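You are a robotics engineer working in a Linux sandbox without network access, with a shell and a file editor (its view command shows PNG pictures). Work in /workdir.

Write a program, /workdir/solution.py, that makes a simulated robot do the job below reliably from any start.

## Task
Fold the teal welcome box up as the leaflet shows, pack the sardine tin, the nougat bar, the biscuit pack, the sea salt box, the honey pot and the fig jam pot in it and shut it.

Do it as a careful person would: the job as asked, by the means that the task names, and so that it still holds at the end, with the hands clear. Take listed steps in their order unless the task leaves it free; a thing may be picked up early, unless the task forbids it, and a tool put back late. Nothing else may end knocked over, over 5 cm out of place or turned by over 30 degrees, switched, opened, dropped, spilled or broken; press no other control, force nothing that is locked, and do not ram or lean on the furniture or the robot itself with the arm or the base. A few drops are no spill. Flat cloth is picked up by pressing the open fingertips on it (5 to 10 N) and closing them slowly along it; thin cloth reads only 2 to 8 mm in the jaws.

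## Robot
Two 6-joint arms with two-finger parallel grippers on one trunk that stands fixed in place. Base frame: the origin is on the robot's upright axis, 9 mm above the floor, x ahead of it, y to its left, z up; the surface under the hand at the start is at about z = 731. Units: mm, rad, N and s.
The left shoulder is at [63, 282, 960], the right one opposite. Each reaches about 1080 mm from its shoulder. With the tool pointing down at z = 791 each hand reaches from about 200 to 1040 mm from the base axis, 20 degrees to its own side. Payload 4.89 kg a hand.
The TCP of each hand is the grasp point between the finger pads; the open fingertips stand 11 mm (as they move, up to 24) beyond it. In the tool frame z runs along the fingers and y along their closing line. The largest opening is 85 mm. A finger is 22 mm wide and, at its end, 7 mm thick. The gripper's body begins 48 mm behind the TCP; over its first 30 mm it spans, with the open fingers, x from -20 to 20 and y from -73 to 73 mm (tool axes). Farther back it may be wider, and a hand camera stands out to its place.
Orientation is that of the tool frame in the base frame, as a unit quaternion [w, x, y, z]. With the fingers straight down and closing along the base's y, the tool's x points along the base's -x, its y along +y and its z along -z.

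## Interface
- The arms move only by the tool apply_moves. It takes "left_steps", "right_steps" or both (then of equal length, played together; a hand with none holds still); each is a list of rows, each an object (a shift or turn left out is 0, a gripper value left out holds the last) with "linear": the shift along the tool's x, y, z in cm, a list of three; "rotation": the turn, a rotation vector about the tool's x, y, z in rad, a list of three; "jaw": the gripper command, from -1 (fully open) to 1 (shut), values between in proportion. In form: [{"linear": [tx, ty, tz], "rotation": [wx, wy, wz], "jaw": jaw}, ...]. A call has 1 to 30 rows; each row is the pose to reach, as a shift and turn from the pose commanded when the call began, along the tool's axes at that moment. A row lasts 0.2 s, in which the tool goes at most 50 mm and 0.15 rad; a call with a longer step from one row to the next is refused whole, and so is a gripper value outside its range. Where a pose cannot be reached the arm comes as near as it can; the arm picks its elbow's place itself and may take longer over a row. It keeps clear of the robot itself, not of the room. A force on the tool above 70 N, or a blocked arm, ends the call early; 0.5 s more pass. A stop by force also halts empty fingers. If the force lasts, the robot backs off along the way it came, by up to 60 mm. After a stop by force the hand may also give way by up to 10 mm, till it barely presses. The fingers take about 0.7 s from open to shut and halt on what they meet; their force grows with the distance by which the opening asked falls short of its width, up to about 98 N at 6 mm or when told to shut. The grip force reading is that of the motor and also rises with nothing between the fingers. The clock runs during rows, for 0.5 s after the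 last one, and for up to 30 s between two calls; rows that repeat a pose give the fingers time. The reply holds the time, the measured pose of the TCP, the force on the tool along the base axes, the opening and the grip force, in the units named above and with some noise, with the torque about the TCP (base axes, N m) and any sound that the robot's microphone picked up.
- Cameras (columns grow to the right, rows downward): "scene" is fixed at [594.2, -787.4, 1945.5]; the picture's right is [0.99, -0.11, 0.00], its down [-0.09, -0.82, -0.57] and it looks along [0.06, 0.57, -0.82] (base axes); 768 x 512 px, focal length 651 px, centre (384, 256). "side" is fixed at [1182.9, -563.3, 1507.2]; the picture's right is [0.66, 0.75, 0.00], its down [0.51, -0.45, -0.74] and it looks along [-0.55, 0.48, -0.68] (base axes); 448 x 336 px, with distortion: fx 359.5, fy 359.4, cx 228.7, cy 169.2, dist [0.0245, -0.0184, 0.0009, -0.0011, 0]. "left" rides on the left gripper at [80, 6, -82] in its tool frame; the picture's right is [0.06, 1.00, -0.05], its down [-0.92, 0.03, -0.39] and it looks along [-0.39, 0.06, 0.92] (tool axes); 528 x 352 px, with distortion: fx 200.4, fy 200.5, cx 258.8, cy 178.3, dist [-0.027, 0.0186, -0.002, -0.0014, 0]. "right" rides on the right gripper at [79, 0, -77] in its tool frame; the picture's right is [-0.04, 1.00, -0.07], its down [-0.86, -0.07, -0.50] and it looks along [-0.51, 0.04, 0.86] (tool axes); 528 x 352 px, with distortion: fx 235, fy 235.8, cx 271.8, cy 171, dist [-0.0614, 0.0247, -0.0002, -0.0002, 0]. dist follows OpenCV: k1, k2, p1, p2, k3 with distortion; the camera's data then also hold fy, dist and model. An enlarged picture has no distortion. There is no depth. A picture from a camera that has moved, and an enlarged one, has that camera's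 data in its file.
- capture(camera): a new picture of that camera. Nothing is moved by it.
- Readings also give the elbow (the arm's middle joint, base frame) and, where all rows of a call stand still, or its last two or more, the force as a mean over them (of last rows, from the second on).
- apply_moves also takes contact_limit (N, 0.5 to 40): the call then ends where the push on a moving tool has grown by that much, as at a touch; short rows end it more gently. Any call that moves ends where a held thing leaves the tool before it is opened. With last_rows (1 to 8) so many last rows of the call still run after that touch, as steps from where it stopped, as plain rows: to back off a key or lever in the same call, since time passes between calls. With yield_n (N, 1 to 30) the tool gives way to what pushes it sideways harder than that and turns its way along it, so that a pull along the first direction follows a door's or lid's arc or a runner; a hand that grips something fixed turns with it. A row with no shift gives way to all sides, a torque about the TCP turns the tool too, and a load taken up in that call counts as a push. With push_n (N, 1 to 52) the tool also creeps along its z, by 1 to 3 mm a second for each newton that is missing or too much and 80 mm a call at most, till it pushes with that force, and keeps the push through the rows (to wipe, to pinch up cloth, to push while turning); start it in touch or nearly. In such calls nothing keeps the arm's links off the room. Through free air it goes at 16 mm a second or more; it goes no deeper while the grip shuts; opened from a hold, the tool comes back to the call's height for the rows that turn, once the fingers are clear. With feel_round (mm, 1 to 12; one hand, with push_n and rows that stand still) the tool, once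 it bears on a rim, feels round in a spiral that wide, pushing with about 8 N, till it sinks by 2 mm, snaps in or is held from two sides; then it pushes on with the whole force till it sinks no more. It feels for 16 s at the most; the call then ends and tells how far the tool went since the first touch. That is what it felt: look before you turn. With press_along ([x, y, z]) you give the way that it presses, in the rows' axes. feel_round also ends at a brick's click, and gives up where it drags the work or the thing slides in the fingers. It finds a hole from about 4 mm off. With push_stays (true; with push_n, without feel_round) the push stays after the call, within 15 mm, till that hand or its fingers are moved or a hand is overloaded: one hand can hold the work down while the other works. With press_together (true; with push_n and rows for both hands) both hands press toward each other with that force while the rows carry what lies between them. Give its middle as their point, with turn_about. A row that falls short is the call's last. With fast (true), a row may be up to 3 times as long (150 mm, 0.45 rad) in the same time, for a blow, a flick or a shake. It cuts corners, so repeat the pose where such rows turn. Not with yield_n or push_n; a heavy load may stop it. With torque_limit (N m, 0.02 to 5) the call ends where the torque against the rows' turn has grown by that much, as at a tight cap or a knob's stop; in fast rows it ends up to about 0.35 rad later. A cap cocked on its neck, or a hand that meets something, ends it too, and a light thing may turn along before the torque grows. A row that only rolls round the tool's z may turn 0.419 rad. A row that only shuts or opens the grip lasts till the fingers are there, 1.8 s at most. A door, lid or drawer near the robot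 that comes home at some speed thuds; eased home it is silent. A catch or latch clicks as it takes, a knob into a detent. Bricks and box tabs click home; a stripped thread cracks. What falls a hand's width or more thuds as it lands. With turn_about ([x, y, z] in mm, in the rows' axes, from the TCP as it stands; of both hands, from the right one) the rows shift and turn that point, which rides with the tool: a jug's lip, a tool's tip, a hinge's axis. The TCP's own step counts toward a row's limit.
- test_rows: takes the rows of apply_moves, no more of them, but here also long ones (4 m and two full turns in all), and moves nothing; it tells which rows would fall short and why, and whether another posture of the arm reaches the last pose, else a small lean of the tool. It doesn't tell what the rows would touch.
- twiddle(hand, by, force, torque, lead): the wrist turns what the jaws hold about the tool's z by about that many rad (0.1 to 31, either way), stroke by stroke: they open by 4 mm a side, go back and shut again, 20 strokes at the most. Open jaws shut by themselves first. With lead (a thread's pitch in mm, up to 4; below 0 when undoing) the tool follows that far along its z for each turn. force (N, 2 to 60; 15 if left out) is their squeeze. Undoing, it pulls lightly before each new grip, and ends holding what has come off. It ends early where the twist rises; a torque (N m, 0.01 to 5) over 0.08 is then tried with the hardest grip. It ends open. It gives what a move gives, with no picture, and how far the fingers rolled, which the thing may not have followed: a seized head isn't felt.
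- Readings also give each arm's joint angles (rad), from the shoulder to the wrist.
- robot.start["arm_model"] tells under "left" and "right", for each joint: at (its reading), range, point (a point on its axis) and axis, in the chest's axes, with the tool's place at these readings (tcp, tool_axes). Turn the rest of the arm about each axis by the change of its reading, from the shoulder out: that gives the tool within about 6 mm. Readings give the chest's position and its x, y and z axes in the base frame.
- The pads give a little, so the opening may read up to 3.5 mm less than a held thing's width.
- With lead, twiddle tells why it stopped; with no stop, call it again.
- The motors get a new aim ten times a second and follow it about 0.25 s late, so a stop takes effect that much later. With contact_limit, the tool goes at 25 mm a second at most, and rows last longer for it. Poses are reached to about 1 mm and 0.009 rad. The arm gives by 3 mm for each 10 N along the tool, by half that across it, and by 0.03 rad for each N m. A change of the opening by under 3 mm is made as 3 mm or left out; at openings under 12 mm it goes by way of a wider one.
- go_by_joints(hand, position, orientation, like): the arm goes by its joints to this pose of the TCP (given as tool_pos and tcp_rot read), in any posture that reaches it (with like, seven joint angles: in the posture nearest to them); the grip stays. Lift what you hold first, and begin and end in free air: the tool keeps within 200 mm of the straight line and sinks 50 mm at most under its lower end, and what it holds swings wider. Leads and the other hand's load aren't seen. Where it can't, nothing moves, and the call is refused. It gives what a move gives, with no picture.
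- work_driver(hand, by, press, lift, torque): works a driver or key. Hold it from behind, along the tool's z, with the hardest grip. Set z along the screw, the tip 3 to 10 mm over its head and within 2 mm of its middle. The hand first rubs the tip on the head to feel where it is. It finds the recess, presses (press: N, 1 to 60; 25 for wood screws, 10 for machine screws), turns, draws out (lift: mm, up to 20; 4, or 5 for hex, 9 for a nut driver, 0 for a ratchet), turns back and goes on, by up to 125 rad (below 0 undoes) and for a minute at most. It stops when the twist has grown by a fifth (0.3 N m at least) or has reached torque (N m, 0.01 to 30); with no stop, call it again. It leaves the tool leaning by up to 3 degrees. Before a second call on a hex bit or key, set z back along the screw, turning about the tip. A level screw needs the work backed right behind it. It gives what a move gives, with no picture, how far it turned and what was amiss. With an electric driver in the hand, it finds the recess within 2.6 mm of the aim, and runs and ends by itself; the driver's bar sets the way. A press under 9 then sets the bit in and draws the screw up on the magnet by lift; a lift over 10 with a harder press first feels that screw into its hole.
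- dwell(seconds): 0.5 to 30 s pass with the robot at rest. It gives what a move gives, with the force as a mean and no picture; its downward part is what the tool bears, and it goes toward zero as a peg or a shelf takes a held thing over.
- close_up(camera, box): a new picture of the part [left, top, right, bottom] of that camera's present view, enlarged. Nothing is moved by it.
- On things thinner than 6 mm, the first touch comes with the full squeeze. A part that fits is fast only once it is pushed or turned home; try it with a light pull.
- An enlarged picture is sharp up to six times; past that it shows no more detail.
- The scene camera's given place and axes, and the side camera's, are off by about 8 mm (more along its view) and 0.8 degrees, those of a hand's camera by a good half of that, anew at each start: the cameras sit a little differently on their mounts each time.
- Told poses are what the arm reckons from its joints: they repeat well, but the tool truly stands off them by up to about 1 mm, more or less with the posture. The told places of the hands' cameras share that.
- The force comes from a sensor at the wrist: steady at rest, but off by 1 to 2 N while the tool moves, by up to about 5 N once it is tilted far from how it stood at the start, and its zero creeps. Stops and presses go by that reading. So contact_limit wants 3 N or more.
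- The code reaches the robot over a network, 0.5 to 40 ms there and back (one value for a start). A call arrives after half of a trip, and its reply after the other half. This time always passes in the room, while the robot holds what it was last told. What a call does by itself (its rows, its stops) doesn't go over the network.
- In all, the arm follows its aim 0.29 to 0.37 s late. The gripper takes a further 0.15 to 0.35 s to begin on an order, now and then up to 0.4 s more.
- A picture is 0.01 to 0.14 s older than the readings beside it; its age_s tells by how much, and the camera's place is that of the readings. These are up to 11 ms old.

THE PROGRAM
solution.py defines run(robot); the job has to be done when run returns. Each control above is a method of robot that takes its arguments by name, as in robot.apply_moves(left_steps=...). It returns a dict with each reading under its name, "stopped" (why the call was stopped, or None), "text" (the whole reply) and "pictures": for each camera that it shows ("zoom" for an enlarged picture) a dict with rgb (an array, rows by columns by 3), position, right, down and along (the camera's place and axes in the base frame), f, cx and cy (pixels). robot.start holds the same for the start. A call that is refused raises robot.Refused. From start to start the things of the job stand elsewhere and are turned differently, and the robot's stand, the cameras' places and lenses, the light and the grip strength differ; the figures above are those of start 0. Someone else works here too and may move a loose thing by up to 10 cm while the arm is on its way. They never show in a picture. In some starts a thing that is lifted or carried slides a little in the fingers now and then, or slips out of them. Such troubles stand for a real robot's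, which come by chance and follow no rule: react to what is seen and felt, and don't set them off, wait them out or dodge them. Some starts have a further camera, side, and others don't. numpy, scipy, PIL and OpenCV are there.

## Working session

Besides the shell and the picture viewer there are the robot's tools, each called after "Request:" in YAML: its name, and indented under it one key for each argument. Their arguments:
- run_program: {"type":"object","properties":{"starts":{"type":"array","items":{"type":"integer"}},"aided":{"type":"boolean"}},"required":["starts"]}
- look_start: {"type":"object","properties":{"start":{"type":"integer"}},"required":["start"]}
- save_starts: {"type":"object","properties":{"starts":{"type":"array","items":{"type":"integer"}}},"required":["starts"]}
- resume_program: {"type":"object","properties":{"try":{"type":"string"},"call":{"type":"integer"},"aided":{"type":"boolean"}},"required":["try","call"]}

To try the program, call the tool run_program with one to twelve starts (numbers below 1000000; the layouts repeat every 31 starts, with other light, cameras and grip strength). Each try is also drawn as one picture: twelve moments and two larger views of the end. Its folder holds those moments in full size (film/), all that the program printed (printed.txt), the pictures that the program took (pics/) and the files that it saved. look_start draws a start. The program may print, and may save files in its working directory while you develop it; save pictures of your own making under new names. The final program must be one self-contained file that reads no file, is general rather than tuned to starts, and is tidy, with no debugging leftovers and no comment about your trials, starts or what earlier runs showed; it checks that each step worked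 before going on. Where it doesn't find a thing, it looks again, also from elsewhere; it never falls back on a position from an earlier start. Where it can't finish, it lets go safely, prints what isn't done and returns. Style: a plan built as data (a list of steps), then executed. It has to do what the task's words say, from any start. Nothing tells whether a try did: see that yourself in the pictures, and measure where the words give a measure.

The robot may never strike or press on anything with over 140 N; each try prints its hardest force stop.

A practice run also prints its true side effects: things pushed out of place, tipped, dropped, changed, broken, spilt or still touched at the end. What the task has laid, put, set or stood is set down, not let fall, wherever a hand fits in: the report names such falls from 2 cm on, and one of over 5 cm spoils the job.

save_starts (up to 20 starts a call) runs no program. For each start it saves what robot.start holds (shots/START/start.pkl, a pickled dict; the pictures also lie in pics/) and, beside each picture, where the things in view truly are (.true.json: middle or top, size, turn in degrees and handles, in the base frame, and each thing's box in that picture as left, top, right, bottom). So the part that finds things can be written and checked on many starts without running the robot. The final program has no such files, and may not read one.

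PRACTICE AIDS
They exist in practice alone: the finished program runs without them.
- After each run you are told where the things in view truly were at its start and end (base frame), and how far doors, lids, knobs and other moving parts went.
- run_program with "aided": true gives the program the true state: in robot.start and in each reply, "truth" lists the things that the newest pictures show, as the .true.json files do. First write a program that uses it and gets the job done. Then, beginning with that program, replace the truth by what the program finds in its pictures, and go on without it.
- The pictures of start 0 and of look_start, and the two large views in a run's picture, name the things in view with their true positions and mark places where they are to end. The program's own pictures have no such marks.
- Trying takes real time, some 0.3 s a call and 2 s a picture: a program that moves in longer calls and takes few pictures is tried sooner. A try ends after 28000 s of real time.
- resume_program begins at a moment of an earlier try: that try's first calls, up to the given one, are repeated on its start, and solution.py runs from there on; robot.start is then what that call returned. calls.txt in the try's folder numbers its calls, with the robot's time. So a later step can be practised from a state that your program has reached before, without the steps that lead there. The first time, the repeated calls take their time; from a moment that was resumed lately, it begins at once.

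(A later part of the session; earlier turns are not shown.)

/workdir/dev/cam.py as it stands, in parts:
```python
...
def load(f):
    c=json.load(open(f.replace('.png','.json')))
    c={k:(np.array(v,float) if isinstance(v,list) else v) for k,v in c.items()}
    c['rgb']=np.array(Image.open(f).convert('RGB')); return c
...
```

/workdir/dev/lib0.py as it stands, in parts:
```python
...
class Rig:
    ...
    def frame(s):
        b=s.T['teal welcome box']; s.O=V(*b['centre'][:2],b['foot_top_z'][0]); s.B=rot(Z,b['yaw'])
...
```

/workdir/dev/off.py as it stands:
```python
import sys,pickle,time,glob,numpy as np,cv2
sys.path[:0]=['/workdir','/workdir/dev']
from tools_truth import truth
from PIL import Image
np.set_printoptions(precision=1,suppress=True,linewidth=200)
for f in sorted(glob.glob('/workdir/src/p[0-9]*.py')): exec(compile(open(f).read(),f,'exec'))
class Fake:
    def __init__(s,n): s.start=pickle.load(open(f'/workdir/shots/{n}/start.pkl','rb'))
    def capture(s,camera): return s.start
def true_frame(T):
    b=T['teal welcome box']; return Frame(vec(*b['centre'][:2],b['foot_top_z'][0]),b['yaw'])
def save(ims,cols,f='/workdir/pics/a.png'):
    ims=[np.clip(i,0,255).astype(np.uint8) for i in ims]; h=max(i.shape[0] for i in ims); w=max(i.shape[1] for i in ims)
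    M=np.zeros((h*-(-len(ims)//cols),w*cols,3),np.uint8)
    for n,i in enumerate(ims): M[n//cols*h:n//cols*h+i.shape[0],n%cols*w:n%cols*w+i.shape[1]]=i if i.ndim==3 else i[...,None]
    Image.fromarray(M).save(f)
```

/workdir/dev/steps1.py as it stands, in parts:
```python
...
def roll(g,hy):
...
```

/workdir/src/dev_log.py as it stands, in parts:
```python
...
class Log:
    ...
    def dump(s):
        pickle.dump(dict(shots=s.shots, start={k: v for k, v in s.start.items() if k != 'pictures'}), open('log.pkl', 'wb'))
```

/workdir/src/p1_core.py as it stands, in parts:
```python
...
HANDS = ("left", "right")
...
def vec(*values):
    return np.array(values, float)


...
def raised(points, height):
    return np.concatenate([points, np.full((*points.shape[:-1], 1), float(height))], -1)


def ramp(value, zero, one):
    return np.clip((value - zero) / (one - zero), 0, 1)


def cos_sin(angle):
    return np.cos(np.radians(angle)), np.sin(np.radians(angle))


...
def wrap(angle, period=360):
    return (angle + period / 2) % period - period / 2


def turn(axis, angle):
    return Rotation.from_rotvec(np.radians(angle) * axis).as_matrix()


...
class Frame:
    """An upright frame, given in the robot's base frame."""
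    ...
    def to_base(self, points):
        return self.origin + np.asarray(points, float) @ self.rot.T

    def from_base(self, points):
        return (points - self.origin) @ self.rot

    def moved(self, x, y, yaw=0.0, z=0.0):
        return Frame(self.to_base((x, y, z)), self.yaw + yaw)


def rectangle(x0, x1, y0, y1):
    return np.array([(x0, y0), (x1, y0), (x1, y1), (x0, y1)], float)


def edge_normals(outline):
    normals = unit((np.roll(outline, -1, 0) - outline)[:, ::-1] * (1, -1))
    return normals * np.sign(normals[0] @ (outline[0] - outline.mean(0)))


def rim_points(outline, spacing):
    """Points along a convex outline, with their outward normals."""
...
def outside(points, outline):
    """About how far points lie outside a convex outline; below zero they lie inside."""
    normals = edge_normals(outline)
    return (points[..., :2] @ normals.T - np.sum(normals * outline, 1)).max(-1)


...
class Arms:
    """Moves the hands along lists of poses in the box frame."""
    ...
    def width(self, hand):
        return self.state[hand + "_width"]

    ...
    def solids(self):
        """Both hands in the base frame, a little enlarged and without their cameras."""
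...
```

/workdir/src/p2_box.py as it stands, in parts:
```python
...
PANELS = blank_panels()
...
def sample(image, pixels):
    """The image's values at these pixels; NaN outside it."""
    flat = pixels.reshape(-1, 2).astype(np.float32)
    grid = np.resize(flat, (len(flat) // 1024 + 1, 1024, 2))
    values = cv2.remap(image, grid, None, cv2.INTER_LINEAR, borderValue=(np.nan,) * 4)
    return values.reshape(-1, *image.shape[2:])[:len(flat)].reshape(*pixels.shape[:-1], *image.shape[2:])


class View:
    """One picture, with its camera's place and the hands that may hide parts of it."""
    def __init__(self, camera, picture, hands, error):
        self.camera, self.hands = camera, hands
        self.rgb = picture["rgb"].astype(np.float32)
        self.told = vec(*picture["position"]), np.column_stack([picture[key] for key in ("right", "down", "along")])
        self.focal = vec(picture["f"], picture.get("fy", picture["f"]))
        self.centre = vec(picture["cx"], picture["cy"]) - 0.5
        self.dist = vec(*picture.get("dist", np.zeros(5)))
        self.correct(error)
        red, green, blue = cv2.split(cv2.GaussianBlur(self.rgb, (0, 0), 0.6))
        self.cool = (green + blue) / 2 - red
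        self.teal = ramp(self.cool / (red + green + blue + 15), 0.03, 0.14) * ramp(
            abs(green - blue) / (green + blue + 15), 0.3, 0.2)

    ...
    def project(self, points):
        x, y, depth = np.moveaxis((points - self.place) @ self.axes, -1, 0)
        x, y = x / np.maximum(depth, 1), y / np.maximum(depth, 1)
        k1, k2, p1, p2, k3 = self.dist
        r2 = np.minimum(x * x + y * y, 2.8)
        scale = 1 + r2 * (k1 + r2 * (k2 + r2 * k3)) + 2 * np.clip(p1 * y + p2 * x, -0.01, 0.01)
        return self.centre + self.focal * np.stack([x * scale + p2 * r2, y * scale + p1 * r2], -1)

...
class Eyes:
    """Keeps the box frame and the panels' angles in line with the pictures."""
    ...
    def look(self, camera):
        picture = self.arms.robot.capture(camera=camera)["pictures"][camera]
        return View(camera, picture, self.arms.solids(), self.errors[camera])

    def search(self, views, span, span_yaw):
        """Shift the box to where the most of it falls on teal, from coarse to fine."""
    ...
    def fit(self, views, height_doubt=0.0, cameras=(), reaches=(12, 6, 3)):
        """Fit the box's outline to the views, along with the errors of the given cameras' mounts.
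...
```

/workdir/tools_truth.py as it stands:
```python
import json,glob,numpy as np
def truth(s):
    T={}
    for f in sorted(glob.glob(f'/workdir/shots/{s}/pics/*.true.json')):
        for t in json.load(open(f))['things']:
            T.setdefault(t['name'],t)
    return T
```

```bash
cd /workdir && cat >> dev/off.py <<'E'
class Replay:
    def __init__(s,d):
        s.L=pickle.load(open(f'/workdir/runs/{d}/log.pkl','rb')); s.start=s.L['start']; s.shots=s.L['shots']
        if 'arm_model' not in s.start: s.start['arm_model']=Fake(0).start['arm_model']
        s.arms=Arms(s); s.angles=dict.fromkeys(PANELS,0.0); s.eyes=Eyes(s.arms,s.angles)
    def view(s,i,like=None):
        h=s.shots[i]; k=s.shots[like] if like is not None else h
        s.arms.state=h['state']; s.arms.frame=Frame(*k['frame']); s.angles.update(h['angles']); s.eyes.errors=dict(k['errors'])
        s.arms.gap={a:s.arms.width(a) for a in HANDS}
        p=dict(h['pic']); p['rgb']=cv2.imdecode(p['rgb'],1); return View(h['camera'],p,s.arms.solids(),k['errors'][h['camera']])
E
cat > dev/t2.py <<'E'
exec(open('/workdir/dev/off.py').read())
ims=[];big=[]
for d in sys.argv[1:]:
    R=Replay(d)
    for i,h in enumerate(R.shots):
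        v=R.view(i,-1)
        if h['tag']!='survey':
            u=v.project(vec(*h['T'][h['tag']]['centre'])); ims.append(cv2.resize(cv2.getRectSubPix(v.rgb,(110,110),tuple(u)),None,fx=2.2,fy=2.2,interpolation=cv2.INTER_CUBIC))
        elif i<3: big.append(cv2.resize(v.rgb,(480,320),interpolation=cv2.INTER_AREA))
save(ims,6); save(big,3,'pics/b.png')
E
python3 dev/t2.py 042_start{1,3,8,11}
```

```text
(no output)
```

View /workdir/pics/a.png

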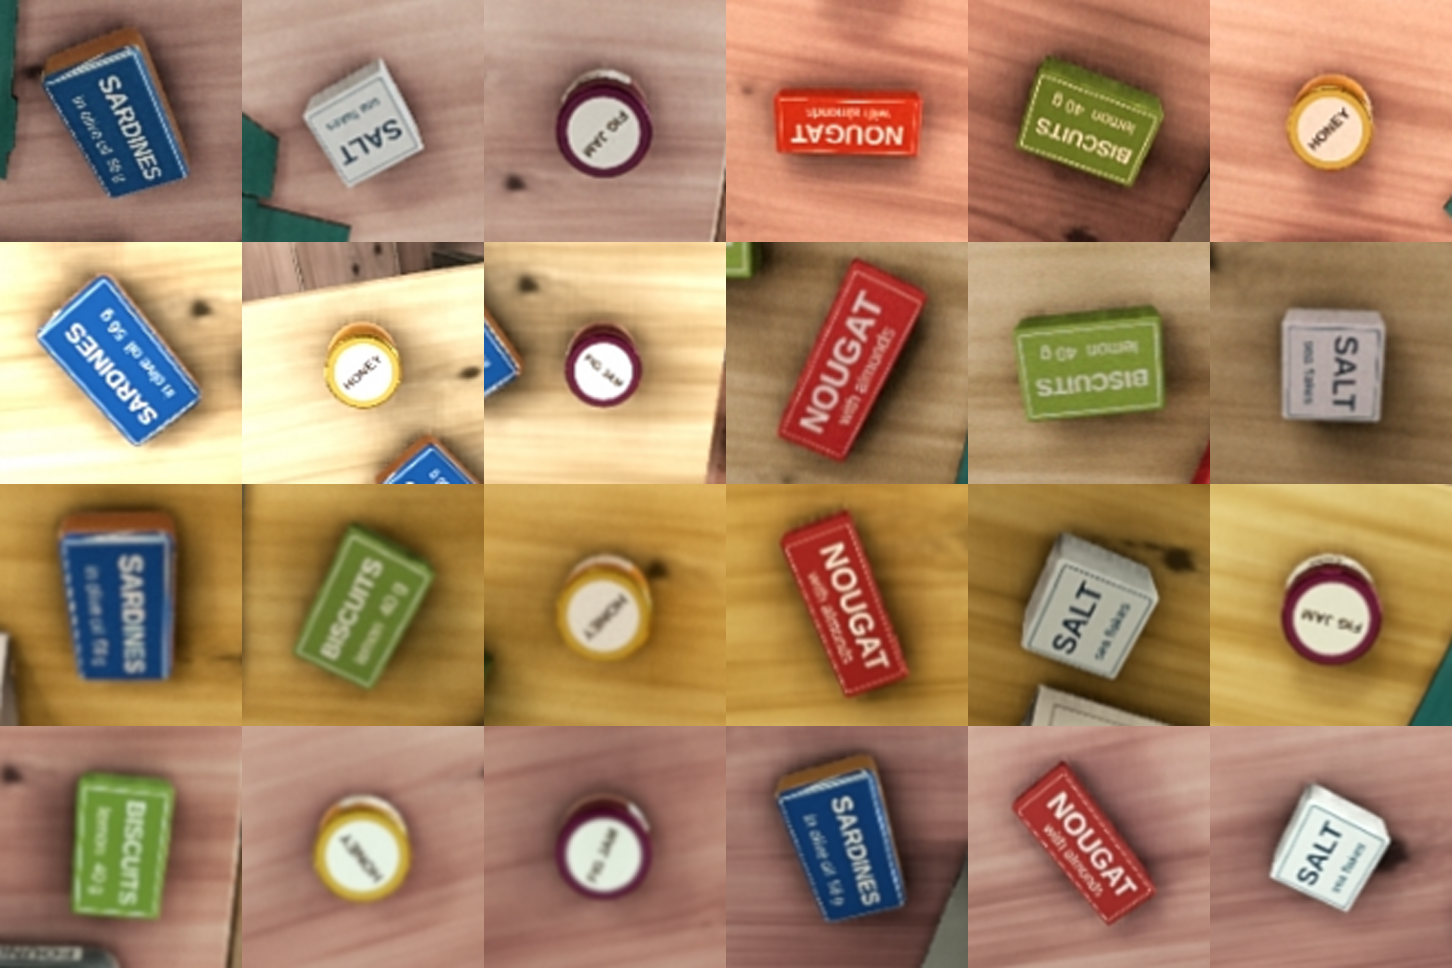

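View /workdir/pics/b.png

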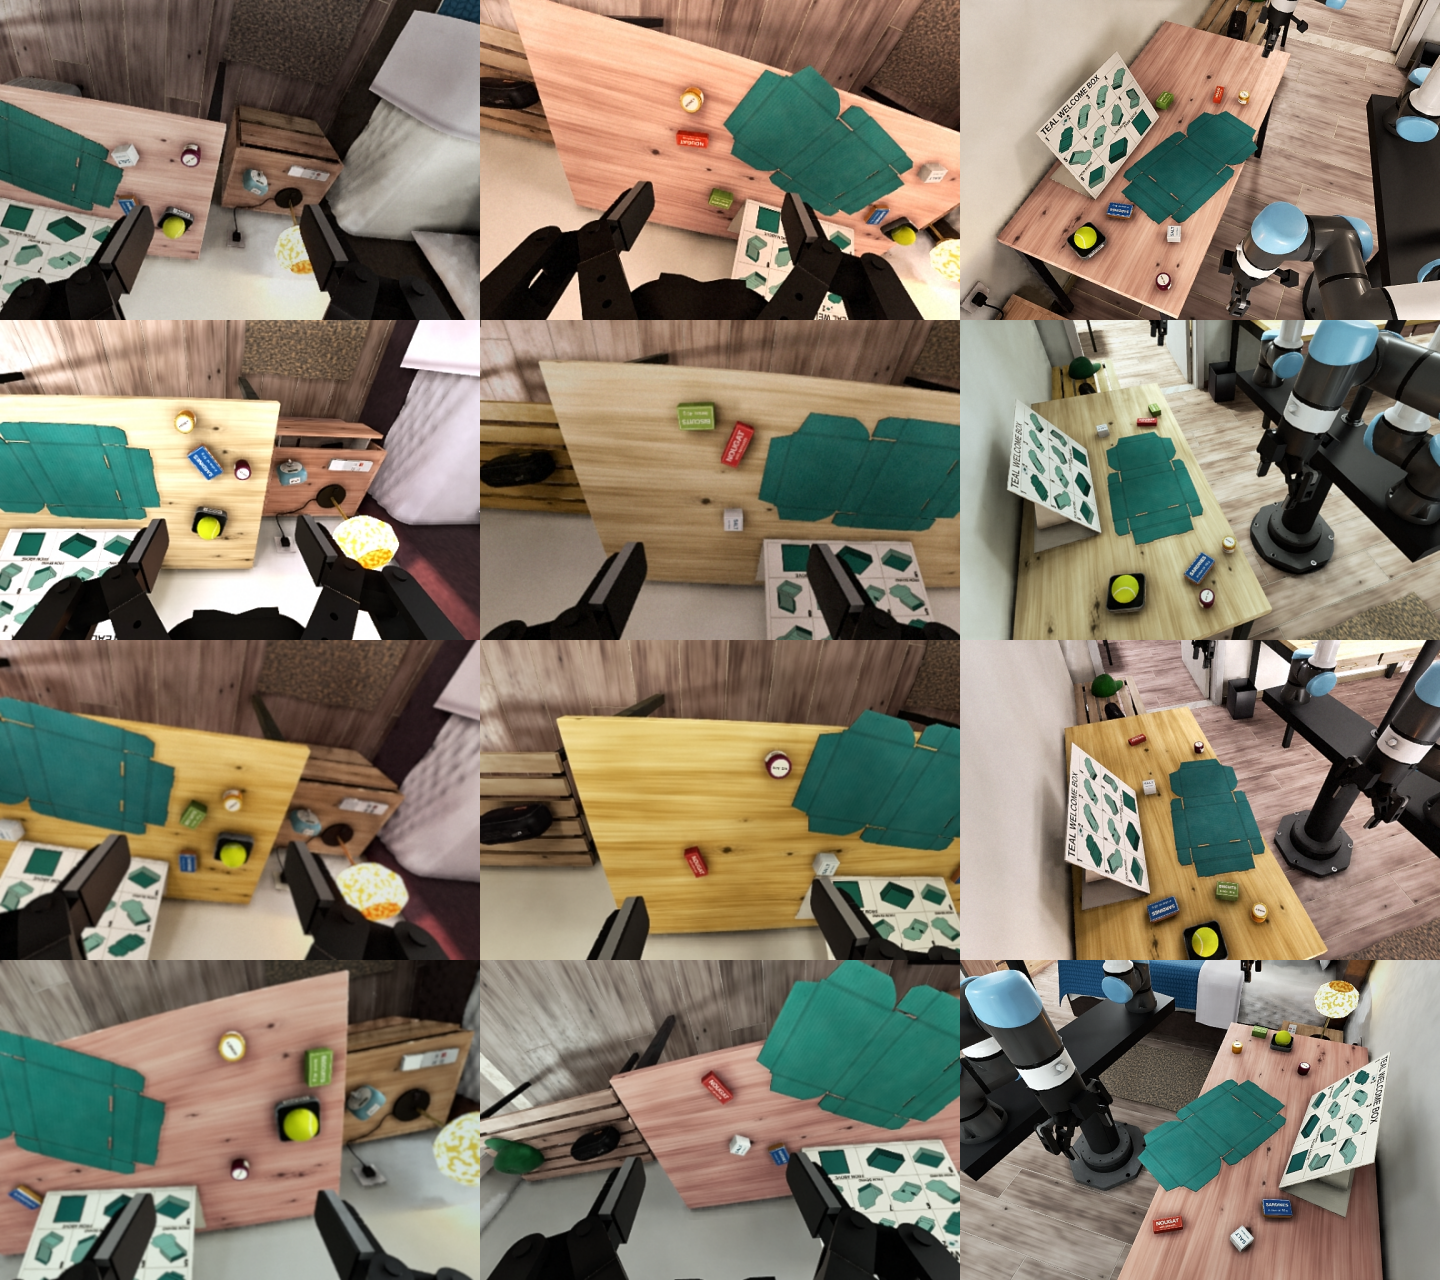

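```bash
cd /workdir && cat > src/p3_things.py <<'E'

# ---------------------------------------------------------------------------------- seeing the things

@dataclass
class Thing:
    """A thing to pack: its looks, its size (length, width, height) and, once seen, its foot's frame."""
    name: str
    size: np.ndarray
    paint: str
    painted_sides: bool = True
    lid: str = None  # a round pot has a lid of this colour round its painted label
    frame: Frame = None

    def outline(self):
        if self.lid:
            return np.column_stack(cos_sin(np.arange(0, 360, 22.5))) * self.size[0] / 2
        return rectangle(-1, 1, -1, 1) * self.size[:2] / 2

    def painted_outline(self):
        return self.outline() * (0.76 if self.lid else 1)

    def footprint(self, frame):
        return frame.from_base(self.frame.to_base(raised(self.outline(), 0)))[:, :2]


THINGS = {thing.name: thing for thing in (
    Thing("sardine tin", vec(83, 49, 22), "blue", False),
    Thing("nougat bar", vec(81, 32.5, 22), "red"),
    Thing("biscuit pack", vec(66, 44.5, 30), "green"),
    Thing("sea salt box", vec(42, 42, 34), "white"),
    Thing("honey pot", vec(42, 42, 38), "white", False, "gold"),
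    Thing("fig jam pot", vec(42, 42, 38), "white", False, "purple"))}

# Hue, its tolerance and the least saturation.
PAINTS = {"blue": (220, 24, 0.4), "red": (0, 20, 0.6), "green": (92, 36, 0.35),
          "gold": (44, 18, 0.45), "purple": (330, 26, 0.42)}
CELL = 3.0  # of the maps of the table


def table_and_white(view, table_points):
    """How much each pixel looks like the table, and how much like something white on it."""
    rgb = cv2.GaussianBlur(view.rgb, (0, 0), 0.6) + 8
    pixels = view.project(table_points[~view.hidden(table_points)])
    colours = sample(rgb, pixels)[sample(view.teal, pixels) < 0.1]
    wood = np.median(colours if len(colours) > 10 else rgb.reshape(-1, 3), 0)
    tint, wood_tint = -np.diff(np.log(rgb)), -np.diff(np.log(wood))
    strength = np.linalg.norm(wood_tint)
    along, across = tint @ wood_tint / strength ** 2, abs(tint @ (wood_tint[::-1] * (1, -1))) / strength
    light = rgb.sum(2) / wood.sum()
    table = ramp(along, 0.5, 0.7) * ramp(along, 2.3, 1.9) * ramp(across - 0.1 * strength, 0.09, 0.05)
    white = ramp(along, 0.7, 0.4) * ramp(np.linalg.norm(tint, axis=2), 0.4, 0.28)
    return table * ramp(light, 0.4, 0.55), white * ramp(light, 0.45, 0.65)


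def paint_map(view, paint, table_points):
    table, white = table_and_white(view, table_points)
    if paint == "white":
        return white
    hue, saturation, value = cv2.split(cv2.cvtColor(cv2.GaussianBlur(view.rgb, (0, 0), 0.6), cv2.COLOR_RGB2HSV))
    middle, tolerance, least = PAINTS[paint]
    match = ramp(abs(wrap(hue - middle)), tolerance + 3, tolerance - 5) * ramp(saturation, least - 0.12, least + 0.08)
    return (match * ramp(value, 18, 35) * (1 if paint == "gold" else 1 - table)).astype(np.float32)


def stencil(outline, inner, outer):
    """An averaging filter over the band between two distances from an outline."""
    cells = np.arange(-21, 22) * CELL
    distance = outside(np.stack(np.meshgrid(cells, cells, indexing="ij"), -1), outline)
    weight = ramp(distance, inner - 1.5, inner + 1.5) * ramp(distance, outer + 1.5, outer - 1.5)
    return (weight / weight.sum()).astype(np.float32)


def grid_around(centre, span_x, span_y):
    cells = np.meshgrid(np.arange(-span_x, span_x, CELL), np.arange(-span_y, span_y, CELL), indexing="ij")
    return centre + raised(np.stack(cells, -1), 0)


def likeness(view, thing, grid, table_points):
    """For each cell: how much the thing seems to stand there (NaN if out of sight), and its turn."""
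    pixels = view.project(grid + thing.size[2] * (0.5 if thing.painted_sides else 1) * Z)

    def mean(image, weights):
        return cv2.filter2D(np.nan_to_num(image), -1, weights)

    paint = cv2.morphologyEx(sample(paint_map(view, thing.paint, table_points), pixels), cv2.MORPH_CLOSE, np.ones((1, 1)))
    yaws = np.arange(0, 1 if thing.lid else 180, 15)
    outlines = [thing.painted_outline() @ turn(Z, -yaw)[:2, :2] for yaw in yaws]
    scores = np.array([mean(paint, stencil(outline, -50, -1) - stencil(outline, 1, 6)) for outline in outlines])
    circle = THINGS["honey pot"].outline()
    ground = sample(np.maximum(table_and_white(view, table_points)[0], view.teal), pixels)
    score = scores.max(0) * ramp(mean(ground, stencil(circle, 14, 28)), 0.15, 0.5)
    if thing.lid:
        score *= ramp(mean(sample(paint_map(view, thing.lid, table_points), pixels), stencil(circle, -4, 0)), 0, 0.45)
    hidden = np.kron(view.hidden(grid[::4, ::4]), np.ones((4, 4), bool))[:len(grid), :grid.shape[1]]
    return np.where(np.isnan(paint) | hidden, np.nan, score), yaws[scores.argmax(0)]


def fit_thing(views, thing, table_points):
    """Fit the thing's painted shape to the views; returns it and the share of its edge that was found."""
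    paints = [cv2.morphologyEx(paint_map(view, thing.paint, table_points), cv2.MORPH_CLOSE, np.ones((3, 3)))
              for view in views]

    def changed(scaled):
        x, y, yaw, wider, taller = scaled * (15, 15, 25, 0.05, 0.05)
        return replace(thing, frame=thing.frame.moved(x, y, yaw), size=thing.size * (1 + vec(wider, wider, taller)))

    def corners(view, guess):
        heights = (guess.size[2], 0) if thing.painted_sides else guess.size[2:]
        return view.project(guess.frame.to_base(np.vstack([raised(guess.painted_outline(), z) for z in heights])))

    def match(view, paint, guess, reach):
        pixels = corners(view, guess)
        hull = cv2.convexHull(pixels.astype(np.float32), returnPoints=False)[:, 0]
        mixes, normals, pick = [], [], np.eye(len(pixels))
        for i, j, normal in zip(hull, np.roll(hull, -1), edge_normals(pixels[hull])):
            for share in np.linspace(0, 1, 3 + int(np.linalg.norm(pixels[i] - pixels[j]) / 4))[1:-1]:
                mixes.append(pick[i] * (1 - share) + pick[j] * share)
                normals.append(normal)
        mixes, normals, steps = np.array(mixes), np.array(normals), np.arange(-reach, reach + 0.1, 0.25)
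        profile = np.nan_to_num(sample(paint, (mixes @ pixels)[:, None] + steps[:, None] * normals[:, None]))
        gain = np.cumsum(profile - 0.45, 1)
        keep = (gain.max(1) > 0.5) & (gain.max(1) > gain[:, -1] + 0.5)
        found = mixes @ pixels + (steps[gain.argmax(1), None] + 0.125) * normals
        return (mixes[keep], found[keep], normals[keep]), len(keep)

    def misses(scaled, matches):
        guess = changed(scaled)
        return np.concatenate([*(np.sum((mixes @ corners(view, guess) - found) * normals, 1)
                                 for view, (mixes, found, normals) in zip(views, matches)), scaled])

    scaled = np.zeros(5)
    for reach in (7, 5, 4, 3):
        matches, tried = zip(*(match(view, paint, changed(scaled), reach) for view, paint in zip(views, paints)))
        scaled = least_squares(misses, scaled, args=(matches,), loss="soft_l1", f_scale=reach / 4, max_nfev=15).x
    return changed(scaled), np.sum(abs(misses(scaled, matches)[:-5]) < 1.3) / sum(tried)


def spot(views, thing, grid, table_points):
    """The thing where it most seems to stand on the grid, and how much it seems so."""
    scores, yaws = map(np.array, zip(*(likeness(view, thing, grid, table_points) for view in views)))
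    seen, scores = np.isfinite(scores).sum(0), np.nan_to_num(scores)
    wide = np.array([cv2.dilate(score, np.ones((3, 3))) for score in scores])
    total = (wide.sum(0) / np.maximum(seen, min(len(views), 1.5)) + scores.max(0)) / 2
    i, j = np.unravel_index(total.argmax(), total.shape)
    return replace(thing, frame=Frame(grid[i, j], yaws[scores[:, i, j].argmax(), i, j])), wide[:, i, j]
E
sed -i 's/paint = cv2.morphologyEx(sample(paint_map(view, thing.paint, table_points), pixels), cv2.MORPH_CLOSE, np.ones((1, 1)))/paint = sample(paint_map(view, thing.paint, table_points), pixels)/' src/p3_things.py
cat > dev/t3.py <<'E'
exec(open('/workdir/dev/off.py').read())
def ring(F): 
    p,n=rim_points(rectangle(-146,60,-190,339),15); return F.to_base(raised(np.vstack([p+20*n,p+35*n]),0))
def err(t,T):
    per=1 if t.lid else 90 if 'salt' in t.name else 180
    return np.hypot(*(t.frame.origin[:2]-T['centre'][:2])),wrap(t.frame.yaw-T['yaw'],per),t.size-T['size']
if __name__=='__main__':
  for d in sys.argv[1:]:
    R=Replay(d); V=[R.view(i,-1) for i in range(3)]; F=R.arms.frame; tp=ring(F); G=grid_around(vec(820,-50,F.origin[2]),420,800)
    for i,h in enumerate(R.shots):
        if h['tag'] in THINGS:
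            t0=time.time(); T=h['T'][h['tag']]; t,s=spot(V,THINGS[h['tag']],G,tp); t1,q=fit_thing([v for v,a in zip(V,s) if a>.6*s.max()],t,tp)
            v=R.view(i); t2,s2=spot([v],THINGS[t.name],grid_around(t.frame.origin,150,150),tp); t2,q2=fit_thing([v],t2,tp)
            print(d[4:],t.name[:4],(s*100).astype(int),'%.1f %.0f %s'%err(t1,T),'q%.2f'%q,'| %.2f'%s2[0],'%.1f %.0f %s'%err(t2,T),'q%.2f %.1fs'%(q2,time.time()-t0))
E
python3 dev/t3.py 042_start{1,3,8,11}
```

```text
start1 sard [ 0 37 60] 1.0 0 [-8.7 -4.9 -0.3] q0.76 | 0.64 1.3 -0 [-8.1 -4.5 -1.1] q0.96 0.6s
start1 sea  [51 34 71] 0.5 -0 [-0.3 -0.3  1.6] q1.00 | 0.69 1.1 -0 [0.5 0.5 0.4] q1.00 0.6s
start1 fig  [88  0 80] 1.6 -0 [-0.1 -0.1  2.1] q1.00 | 0.95 0.6 -0 [ 0.3  0.3 -0.8] q1.00 0.4s
start1 noug [ 0 73 41] 1.8 0 [ 1.2  0.6 -1.9] q0.96 | 0.57 0.7 0 [ 1.2  0.6 -1.2] q0.96 0.5s
start1 bisc [ 0 64 26] 2.9 -3 [-9.3 -5.7 -3.2] q0.75 | 0.58 18.4 0 [-3.6 -1.9 -2.1] q0.44 0.6s
start1 hone [ 0 79 89] 0.2 -0 [-1.3 -1.3 -0.5] q1.00 | 0.76 0.2 0 [-2.  -2.  -1.1] q1.00 0.4s
start3 sard [79  0 66] 1.4 -0 [-8.8 -4.8  0.1] q0.97 | 0.51 0.6 0 [-8.2 -4.5  1.9] q0.86 0.6s
start3 hone [87  0 79] 1.2 -0 [2.9 2.9 1.7] q1.00 | 0.88 0.4 0 [-1.3 -1.3 -0.2] q1.00 0.4s
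start3 fig  [51  0 41] 1.3 -0 [5.2 5.2 0.9] q0.98 | 0.90 0.9 -0 [ 1.8  1.8 -0.1] q1.00 0.4s
start3 noug [ 0 32 57] 0.6 1 [ -3.6  -0.9 -20.2] q0.91 | 0.32 21.9 -1 [-0.1  0.5  1.1] q0.33 0.5s
start3 bisc [ 0 74 15] 1.2 -0 [-2.6 -1.3 -0.2] q1.00 | 0.73 1.3 -1 [-0.3  0.3 -2.7] q1.00 0.5s
start3 sea  [ 0 64 24] 0.7 -0 [ 1.   1.  -0.1] q1.00 | 0.61 0.8 -0 [0.6 0.6 1. ] q1.00 0.5s
start8 sard [53  0 59] 3.5 -0 [-10.2  -6.   -0.9] q0.91 | 0.61 0.3 1 [-10.2  -6.   -1.1] q0.85 0.6s
start8 bisc [71  0 54] 2.2 1 [-4.8 -2.8 -0.3] q0.97 | 0.76 1.4 -0 [-1.  -0.2 -1.5] q1.00 0.6s
start8 hone [90  0 93] 1.3 -0 [0.2 0.2 1.4] q1.00 | 0.95 0.5 0 [-0.4 -0.4  0.9] q1.00 0.4s
start8 noug [ 0 39 75] 1.4 -1 [-3.  -1.7 -0.3] q0.82 | 0.69 0.5 0 [ 0.2 -0.4 -0. ] q1.00 0.6s
start8 sea  [27 32 60] 2.6 -2 [0.5 0.5 0.9] q1.00 | 0.53 0.7 -0 [-1.2 -1.2  1.2] q1.00 0.6s
start8 fig  [ 0 62 15] 0.7 0 [2.2 2.2 1.1] q1.00 | 0.95 0.4 0 [0.8 0.8 1.1] q1.00 0.4s
start11 bisc [44  0 71] 1.7 0 [-2.3 -1.1  1.4] q0.97 | 0.67 1.1 0 [ 0.2  0.6 -0.2] q0.96 0.6s
start11 hone [93  0 22] 1.0 -0 [0.2 0.2 3.1] q1.00 | 0.94 1.0 -0 [-3.  -3.   2.9] q1.00 0.4s
start11 fig  [24  0 68] 5.1 -0 [-0.  -0.   3.1] q1.00 | 0.84 1.5 0 [1.7 1.7 3.2] q1.00 0.4s
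start11 sard [63 68 66] 1.0 -1 [-7.7 -4.3 -1.1] q0.96 | 0.64 1.1 -0 [-8.  -4.5 -0.1] q0.94 0.7s
start11 noug [ 0 27 51] 0.5 0 [-0.5 -0.3 -3.2] q1.00 | 0.45 1.0 1 [-1.2 -0.6 -1.5] q0.96 0.6s
start11 sea  [52 37 46] 222.9 26 [-6.9 -6.9  3.4] q0.36 | 0.52 364.5 26 [-5.3 -5.3  3. ] q0.23 0.6s
```

```bash
cd /workdir && cat > dev/t4.py <<'E'
__name__='x'; exec(open('/workdir/dev/t3.py').read())
# colour statistics of item tops over many starts
import collections
S=collections.defaultdict(list); C={}
for n in range(40):
    A=Arms(Fake(n)); E=Eyes(A,dict.fromkeys(PANELS,0.0)); V=[E.look(c) for c in('left','right','scene')]; T=truth(n)
    F=true_frame(T); E.search(V,320,60); A.frame.origin[2]=F.origin[2]; q=E.fit(V,.1,('left','right','scene'),(16,10,6,3))
    if q<.9 or np.hypot(*F.from_base(A.frame.origin)[:2])>9: print(n,q,F.from_base(A.frame.origin))
    C[n]=(A.frame.origin,A.frame.yaw,E.errors)
    for v in V:
        hsv=cv2.cvtColor(cv2.GaussianBlur(v.rgb,(0,0),.6),cv2.COLOR_RGB2HSV)
        for k,t in T.items():
            if k in THINGS or k=='tennis ball':
                p=vec(*t['centre'][:2],t['foot_top_z'][1]); g=grid_around(p,21 if 'pot' in k else 14,21 if 'pot' in k else 14).reshape(-1,3)
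                if v.hidden(g).any(): continue
                px=v.project(g).round(); c=sample(hsv,px)
                if np.isnan(c).any(): continue
                if 'jam' in k: c=c[np.argsort(c[:,2])[:40]]
                elif 'salt' in k: c=c[np.argsort(c[:,1])[:30]]
                else: c=c[np.argsort(-c[:,1])[:30]]
                c[:,0]=wrap(c[:,0]-100)+100; S[k].append(np.median(c,0))
        c=sample(hsv,v.project(ring(A.frame)).round()); c=c[np.isfinite(c[:,0])]
        if len(c)>100: c[:,0]=wrap(c[:,0]); S['table'].append(np.median(c,0))
pickle.dump(C,open('dev/cal.pkl','wb'))
np.set_printoptions(precision=2)
for k,a in S.items(): a=np.array(a); print(k[:8],len(a),*[np.percentile(a[:,i],[3,10,50,90,97]).round(2 if i==1 else 0) for i in range(3)])
E
python3 dev/t4.py
```

```text
sardine  75 [210. 211. 215. 220. 220.] [0.51 0.6  0.76 0.83 0.86] [ 73.  87. 115. 146. 168.]
sea salt 71 [-53. -38.  97. 235. 256.] [0.   0.01 0.04 0.09 0.12] [150. 171. 213. 247. 255.]
honey po 70 [25. 29. 35. 41. 44.] [0.42 0.53 0.7  0.86 0.94] [ 99. 120. 150. 199. 223.]
table 118 [ 6. 12. 29. 45. 50.] [0.24 0.31 0.41 0.55 0.6 ] [ 94. 105. 147. 174. 184.]
nougat b 68 [-1.  2.  7. 12. 16.] [0.47 0.55 0.7  0.8  0.85] [113. 133. 170. 205. 221.]
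biscuit  75 [69. 71. 79. 87. 91.] [0.38 0.46 0.55 0.63 0.65] [ 97. 102. 143. 178. 189.]
fig jam  69 [-22. -18.  -6.   9.  19.] [0.35 0.37 0.62 0.82 0.86] [ 40.  52.  74. 108. 152.]
tennis b 12 [56. 61. 64. 68. 70.] [0.79 0.8  0.86 0.92 0.94] [145. 148. 174. 206. 208.]
```

```bash
cd /workdir && python3 - <<'E'
s=open('src/p3_things.py').read()
a=s.index('# Hue, its'); b=s.index('def stencil')
s=s[:a]+'''CELL = 3.0  # of the maps of the table


def colour_maps(view, table_points):
    """How much each pixel looks like the table and like each paint, judged against the table's colour."""
    rgb = cv2.GaussianBlur(view.rgb, (0, 0), 0.6) + 8
    pixels = view.project(table_points[~view.hidden(table_points)])
    colours = sample(rgb, pixels)[sample(view.teal, pixels) < 0.1]
    wood = np.median(colours if len(colours) > 10 else rgb.reshape(-1, 3), 0)
    tint, wood_tint = -np.diff(np.log(rgb)), -np.diff(np.log(wood))
    redness, yellowness = np.moveaxis(tint, -1, 0)
    red, light, _ = np.moveaxis(rgb / wood, -1, 0)
    strength = max(np.linalg.norm(wood_tint), 0.1)
    along, across = tint @ wood_tint / strength ** 2, abs(tint @ (wood_tint[::-1] * (1, -1))) / strength
    maps = {
        "table": ramp(abs(along - 1.35), 0.85, 0.65) * ramp(across - 0.1 * strength, 0.09, 0.05) * ramp(light, 0.4, 0.55),
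        "white": ramp(along, 0.7, 0.4) * ramp(np.hypot(redness, yellowness), 0.4, 0.28) * ramp(light, 0.45, 0.7),
        "blue": ramp(yellowness, -0.14, -0.3) * ramp(redness, -0.05, -0.2),
        "red": ramp(redness - wood_tint[0], 0.18, 0.45) * ramp(red, 0.3, 0.55),
        "green": ramp(redness - wood_tint[0] / 2, 0, -0.12) * ramp(yellowness, 0.22, 0.4),
        "gold": ramp(yellowness, 0.25, 0.5) * ramp(redness, 0, 0.08) * ramp(light, 0.5, 0.7),
        "purple": ramp(light, 0.8, 0.5) * ramp(redness, 0.1, 0.3)}
    return {name: image.astype(np.float32) for name, image in maps.items()}


def without_print(paint, size):
    return cv2.morphologyEx(paint, cv2.MORPH_CLOSE, cv2.getStructuringElement(cv2.MORPH_ELLIPSE, (int(size) | 1,) * 2))


'''+s[b:]
s=s.replace('''    paint: str
''','''    paint: str
    painted_share: float = 1.0
''').replace('(0.76 if self.lid else 1)','self.painted_share').replace('"blue", False','"blue", 0.91, False').replace('"white", False','"white", 0.76, False')
a=s.index('def likeness'); b=s.index('    def changed')
s=s[:a]+'''def likeness(view, thing, grid):
    """For each cell: how much the thing seems to stand there (NaN if out of sight), and its turn."""
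    pixels = view.project(grid + thing.size[2] * (0.5 if thing.painted_sides else 1) * Z)

    def mean(image, weights):
        return cv2.filter2D(np.nan_to_num(image), -1, weights)

    paint = without_print(np.nan_to_num(sample(view.colours[thing.paint], pixels)), 1 if thing.lid else 5)
    yaws = np.arange(0, 1 if thing.lid else 180, 15)
    outlines = [thing.painted_outline() @ turn(Z, -yaw)[:2, :2] for yaw in yaws]
    scores = np.array([mean(paint, stencil(outline, -50, -1) - stencil(outline, 1, 6)) for outline in outlines])
    circle = THINGS["honey pot"].outline()
    ground = sample(np.maximum(view.colours["table"], view.teal), pixels)
    score = scores.max(0) * ramp(mean(ground, stencil(circle, 14, 28)), 0.15, 0.45)
    if thing.lid:
        score *= ramp(mean(sample(view.colours[thing.lid], pixels), stencil(circle, -4, 0)), 0, 0.45)
    hidden = np.kron(view.hidden(grid[::4, ::4]), np.ones((4, 4), bool))[:len(grid), :grid.shape[1]]
    return np.where(np.isnan(ground) | hidden, np.nan, score), yaws[scores.argmax(0)]


def fit_thing(views, thing):
    """Fit the thing's painted shape to the views; returns it and the share of its edge that was found."""
    paints = [without_print(view.colours[thing.paint], 2 + (2 if thing.lid else 7) * view.focal[0]
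                            / np.linalg.norm(thing.frame.origin - view.place)) for view in views]

'''+s[b:]
s=s.replace('''zip(views, matches)), scaled])''','''zip(views, matches)),
                               np.tile(scaled / 4, 25)])''').replace('[:-5]) < 1.3','[:-125]) < 1.3')
a=s.index('def spot')
s=s[:a]+'''def locate(views, thing, grid, prior=1.0):
    """The thing where it is most likely to stand on the grid, and how sure that is, from 0 to 1."""
    scores, yaws = map(np.array, zip(*(likeness(view, thing, grid) for view in views)))
    seen, scores = np.isfinite(scores).sum(0), np.nan_to_num(scores)
    near = np.array([cv2.dilate(score, np.ones((3, 3))) for score in scores])
    total = prior * (near.sum(0) / np.maximum(seen, min(len(views), 1.5)) + scores.max(0)) / 2
    best = thing, 0.0
    for _ in range(4):
        i, j = np.unravel_index(total.argmax(), total.shape)
        if total[i, j] <= max(best[1], 0.1):
            break
        guess = replace(thing, frame=Frame(grid[i, j], yaws[scores[:, i, j].argmax(), i, j]))
        clear = [view for view, score in zip(views, near[:, i, j]) if score > 0.6 * near[:, i, j].max()]
        guess, share = fit_thing(clear, guess)
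        best = max(best, (guess, total[i, j] * share ** 2), key=lambda found: found[1])
        total[max(i - 10, 0):i + 11, max(j - 10, 0):j + 11] = 0
    return best
'''
open('src/p3_things.py','w').write(s)
s=open('src/p2_box.py').read()
s=s.replace('(green + blue + 15), 0.3, 0.2)','(green + blue + 15), 0.21, 0.14)\n        self.colours = {}')
open('src/p2_box.py','w').write(s)
E
cat > dev/t3.py <<'E'
exec(open('/workdir/dev/off.py').read())
def ring(F): 
    p,n=rim_points(rectangle(-146,60,-190,339),15); return F.to_base(raised(np.vstack([p+20*n,p+35*n]),0))
def err(t,T):
    per=1 if t.lid else 90 if 'salt' in t.name else 180
    if t.frame is None: return 999,0,0
    return np.hypot(*(t.frame.origin[:2]-T['centre'][:2])),wrap(t.frame.yaw-T['yaw'],per),(t.size-T['size'])[1:]
if __name__=='__main__':
  for d in sys.argv[1:]:
    R=Replay(d); V=[R.view(i,-1) for i in range(3)]; F=R.arms.frame; tp=ring(F); G=grid_around(vec(820,-50,F.origin[2]),420,800)
    for v in V: v.colours=colour_maps(v,tp)
    for i,h in enumerate(R.shots):
        if h['tag'] in THINGS:
            T=h['T'][h['tag']]; t,s=locate(V,THINGS[h['tag']],G)
            v=R.view(i); v.colours=colour_maps(v,tp); t2,s2=locate([v],THINGS[t.name],grid_around(vec(*T['centre'][:2],F.origin[2]),150,150))
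            print(d[9:],t.name[:4],'%.2f'%s,'%.1f %.0f %s'%err(t,T),'| %.2f'%s2,'%.1f %.0f %s'%err(t2,T))
E
python3 dev/t3.py 042_start{1,3,8,11}
cat > dev/t5.py <<'E'
__name__='x'; exec(open('/workdir/dev/t3.py').read())
C=pickle.load(open('dev/cal.pkl','rb')); ims=[]; good=[]
for n in range(40):
    A=Arms(Fake(n)); E=Eyes(A,dict.fromkeys(PANELS,0.0)); E.errors=C[n][2]; F=Frame(*C[n][:2]); V=[E.look(c) for c in('left','right','scene')]; T=truth(n)
    G=grid_around(vec(820,-50,F.origin[2]),420,800)
    for v in V: v.colours=colour_maps(v,ring(F))
    for k in THINGS:
        if k not in T: continue
        t,s=locate(V,THINGS[k],G); e=err(t,T[k])
        if e[0]>18 or s<.25:
            print(n,k,'%.2f %.0f'%(s,e[0]))
            for p in (vec(*T[k]['centre']),t.frame.origin+20*Z if t.frame else F.origin):
                for v in V: ims.append(cv2.resize(cv2.getRectSubPix(v.rgb,(56,56),tuple(np.clip(v.project(p),-99,999))),None,fx=2,fy=2))
        else: good.append(s)
print(np.percentile(good,[5,25,50,90])*100); save(ims,12)
E
python3 dev/t5.py
```

```text
1 sard 0.81 0.5 0 [-0. -1.] | 0.80 1.2 -0 [-0.4 -1.1]
1 sea  0.53 0.5 -0 [0.  1.5] | 0.71 1.1 -0 [0.5 0.5]
1 fig  0.88 1.4 -0 [-0.2  0.9] | 0.95 0.6 -0 [ 0.4 -0.8]
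1 noug 0.65 1.6 0 [ 1.1 -1.7] | 0.77 0.8 -0 [ 0.9 -1.3]
1 bisc 0.55 3.2 -1 [-1.7 -2.6] | 0.64 0.9 -0 [ 0.1 -2.8]
1 hone 0.87 0.2 -0 [-1.3 -0.6] | 0.80 0.3 -0 [-1.9 -1.1]
3 sard 0.77 1.8 -0 [-0.9  1.1] | 0.14 17.5 -0 [-0.6  2.1]
3 hone 0.88 1.0 0 [2.9 1.2] | 0.88 0.4 -0 [ 1.3 -0.2]
3 fig  0.86 1.4 -0 [4.3 0.3] | 0.93 0.9 -0 [ 1.7 -0.2]
3 noug 0.34 1.2 0 [0.3 1.6] | 0.58 0.8 0 [0.8 1.4]
3 bisc 0.67 1.1 -0 [-0.5  0.3] | 0.83 1.1 -0 [ 0.2 -0.5]
3 sea  0.55 0.4 -0 [0.5 0.5] | 0.61 0.8 -0 [0.5 1. ]
8 sard 0.72 3.5 -0 [-1.5 -1.1] | 0.62 0.4 1 [-1.7 -1.1]
8 bisc 0.57 2.2 1 [-1.5 -0.4] | 0.90 1.4 -0 [ 0.2 -1.5]
8 hone 0.93 1.3 -0 [0.3 1.4] | 0.96 0.5 -0 [-0.3  1. ]
8 noug 0.49 0.9 1 [-0.5 -0.1] | 0.91 0.7 0 [ 0.5 -0.2]
8 sea  0.51 2.4 -3 [-0.6  1.2] | 0.52 0.7 -0 [-1.4  1.3]
8 fig  0.83 0.7 0 [1.9 1.2] | 0.97 0.4 0 [0.9 1.1]
11 bisc 0.57 3.8 2 [0.1 0.2] | 0.72 1.0 0 [ 1.3 -0.2]
11 hone 0.77 1.0 -0 [0.  3.2] | 0.94 1.0 0 [-2.8  2.9]
11 fig  0.81 2.7 0 [1.  1.7] | 0.88 1.6 -0 [1.5 3.5]
11 sard 0.84 1.1 -1 [ 0.1 -0.9] | 0.82 0.9 -0 [-0.1 -0.1]
11 noug 0.73 0.2 0 [-0.2 -1.6] | 0.82 0.8 1 [-0. -1.]
11 sea  0.56 1.7 -1 [-1.6  3.1] | 0.53 1.4 -0 [-0.3  3. ]
0 biscuit pack 0.28 23
1 biscuit pack 0.14 14
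2 biscuit pack 0.27 20
2 sea salt box 0.10 838
6 nougat bar 0.06 25
6 sea salt box 0.27 220
7 biscuit pack 0.25 20
9 biscuit pack 0.21 15
9 sea salt box 0.12 796
13 sea salt box 0.29 872
16 sea salt box 0.09 181
20 sea salt box 0.29 20
23 biscuit pack 0.25 20
24 sea salt box 0.12 29
27 nougat bar 0.20 1
27 biscuit pack 0.17 15
28 biscuit pack 0.23 22
28 sea salt box 0.24 4
29 biscuit pack 0.21 19
30 nougat bar 0.18 4
30 biscuit pack 0.27 223
31 biscuit pack 0.29 22
31 sea salt box 0.19 716
32 biscuit pack 0.20 12
33 sea salt box 0.12 783
34 nougat bar 0.23 4
35 biscuit pack 0.21 13
38 biscuit pack 0.10 184
39 sea salt box 0.15 303
[38.3 52.1 67.4 89.7]
```

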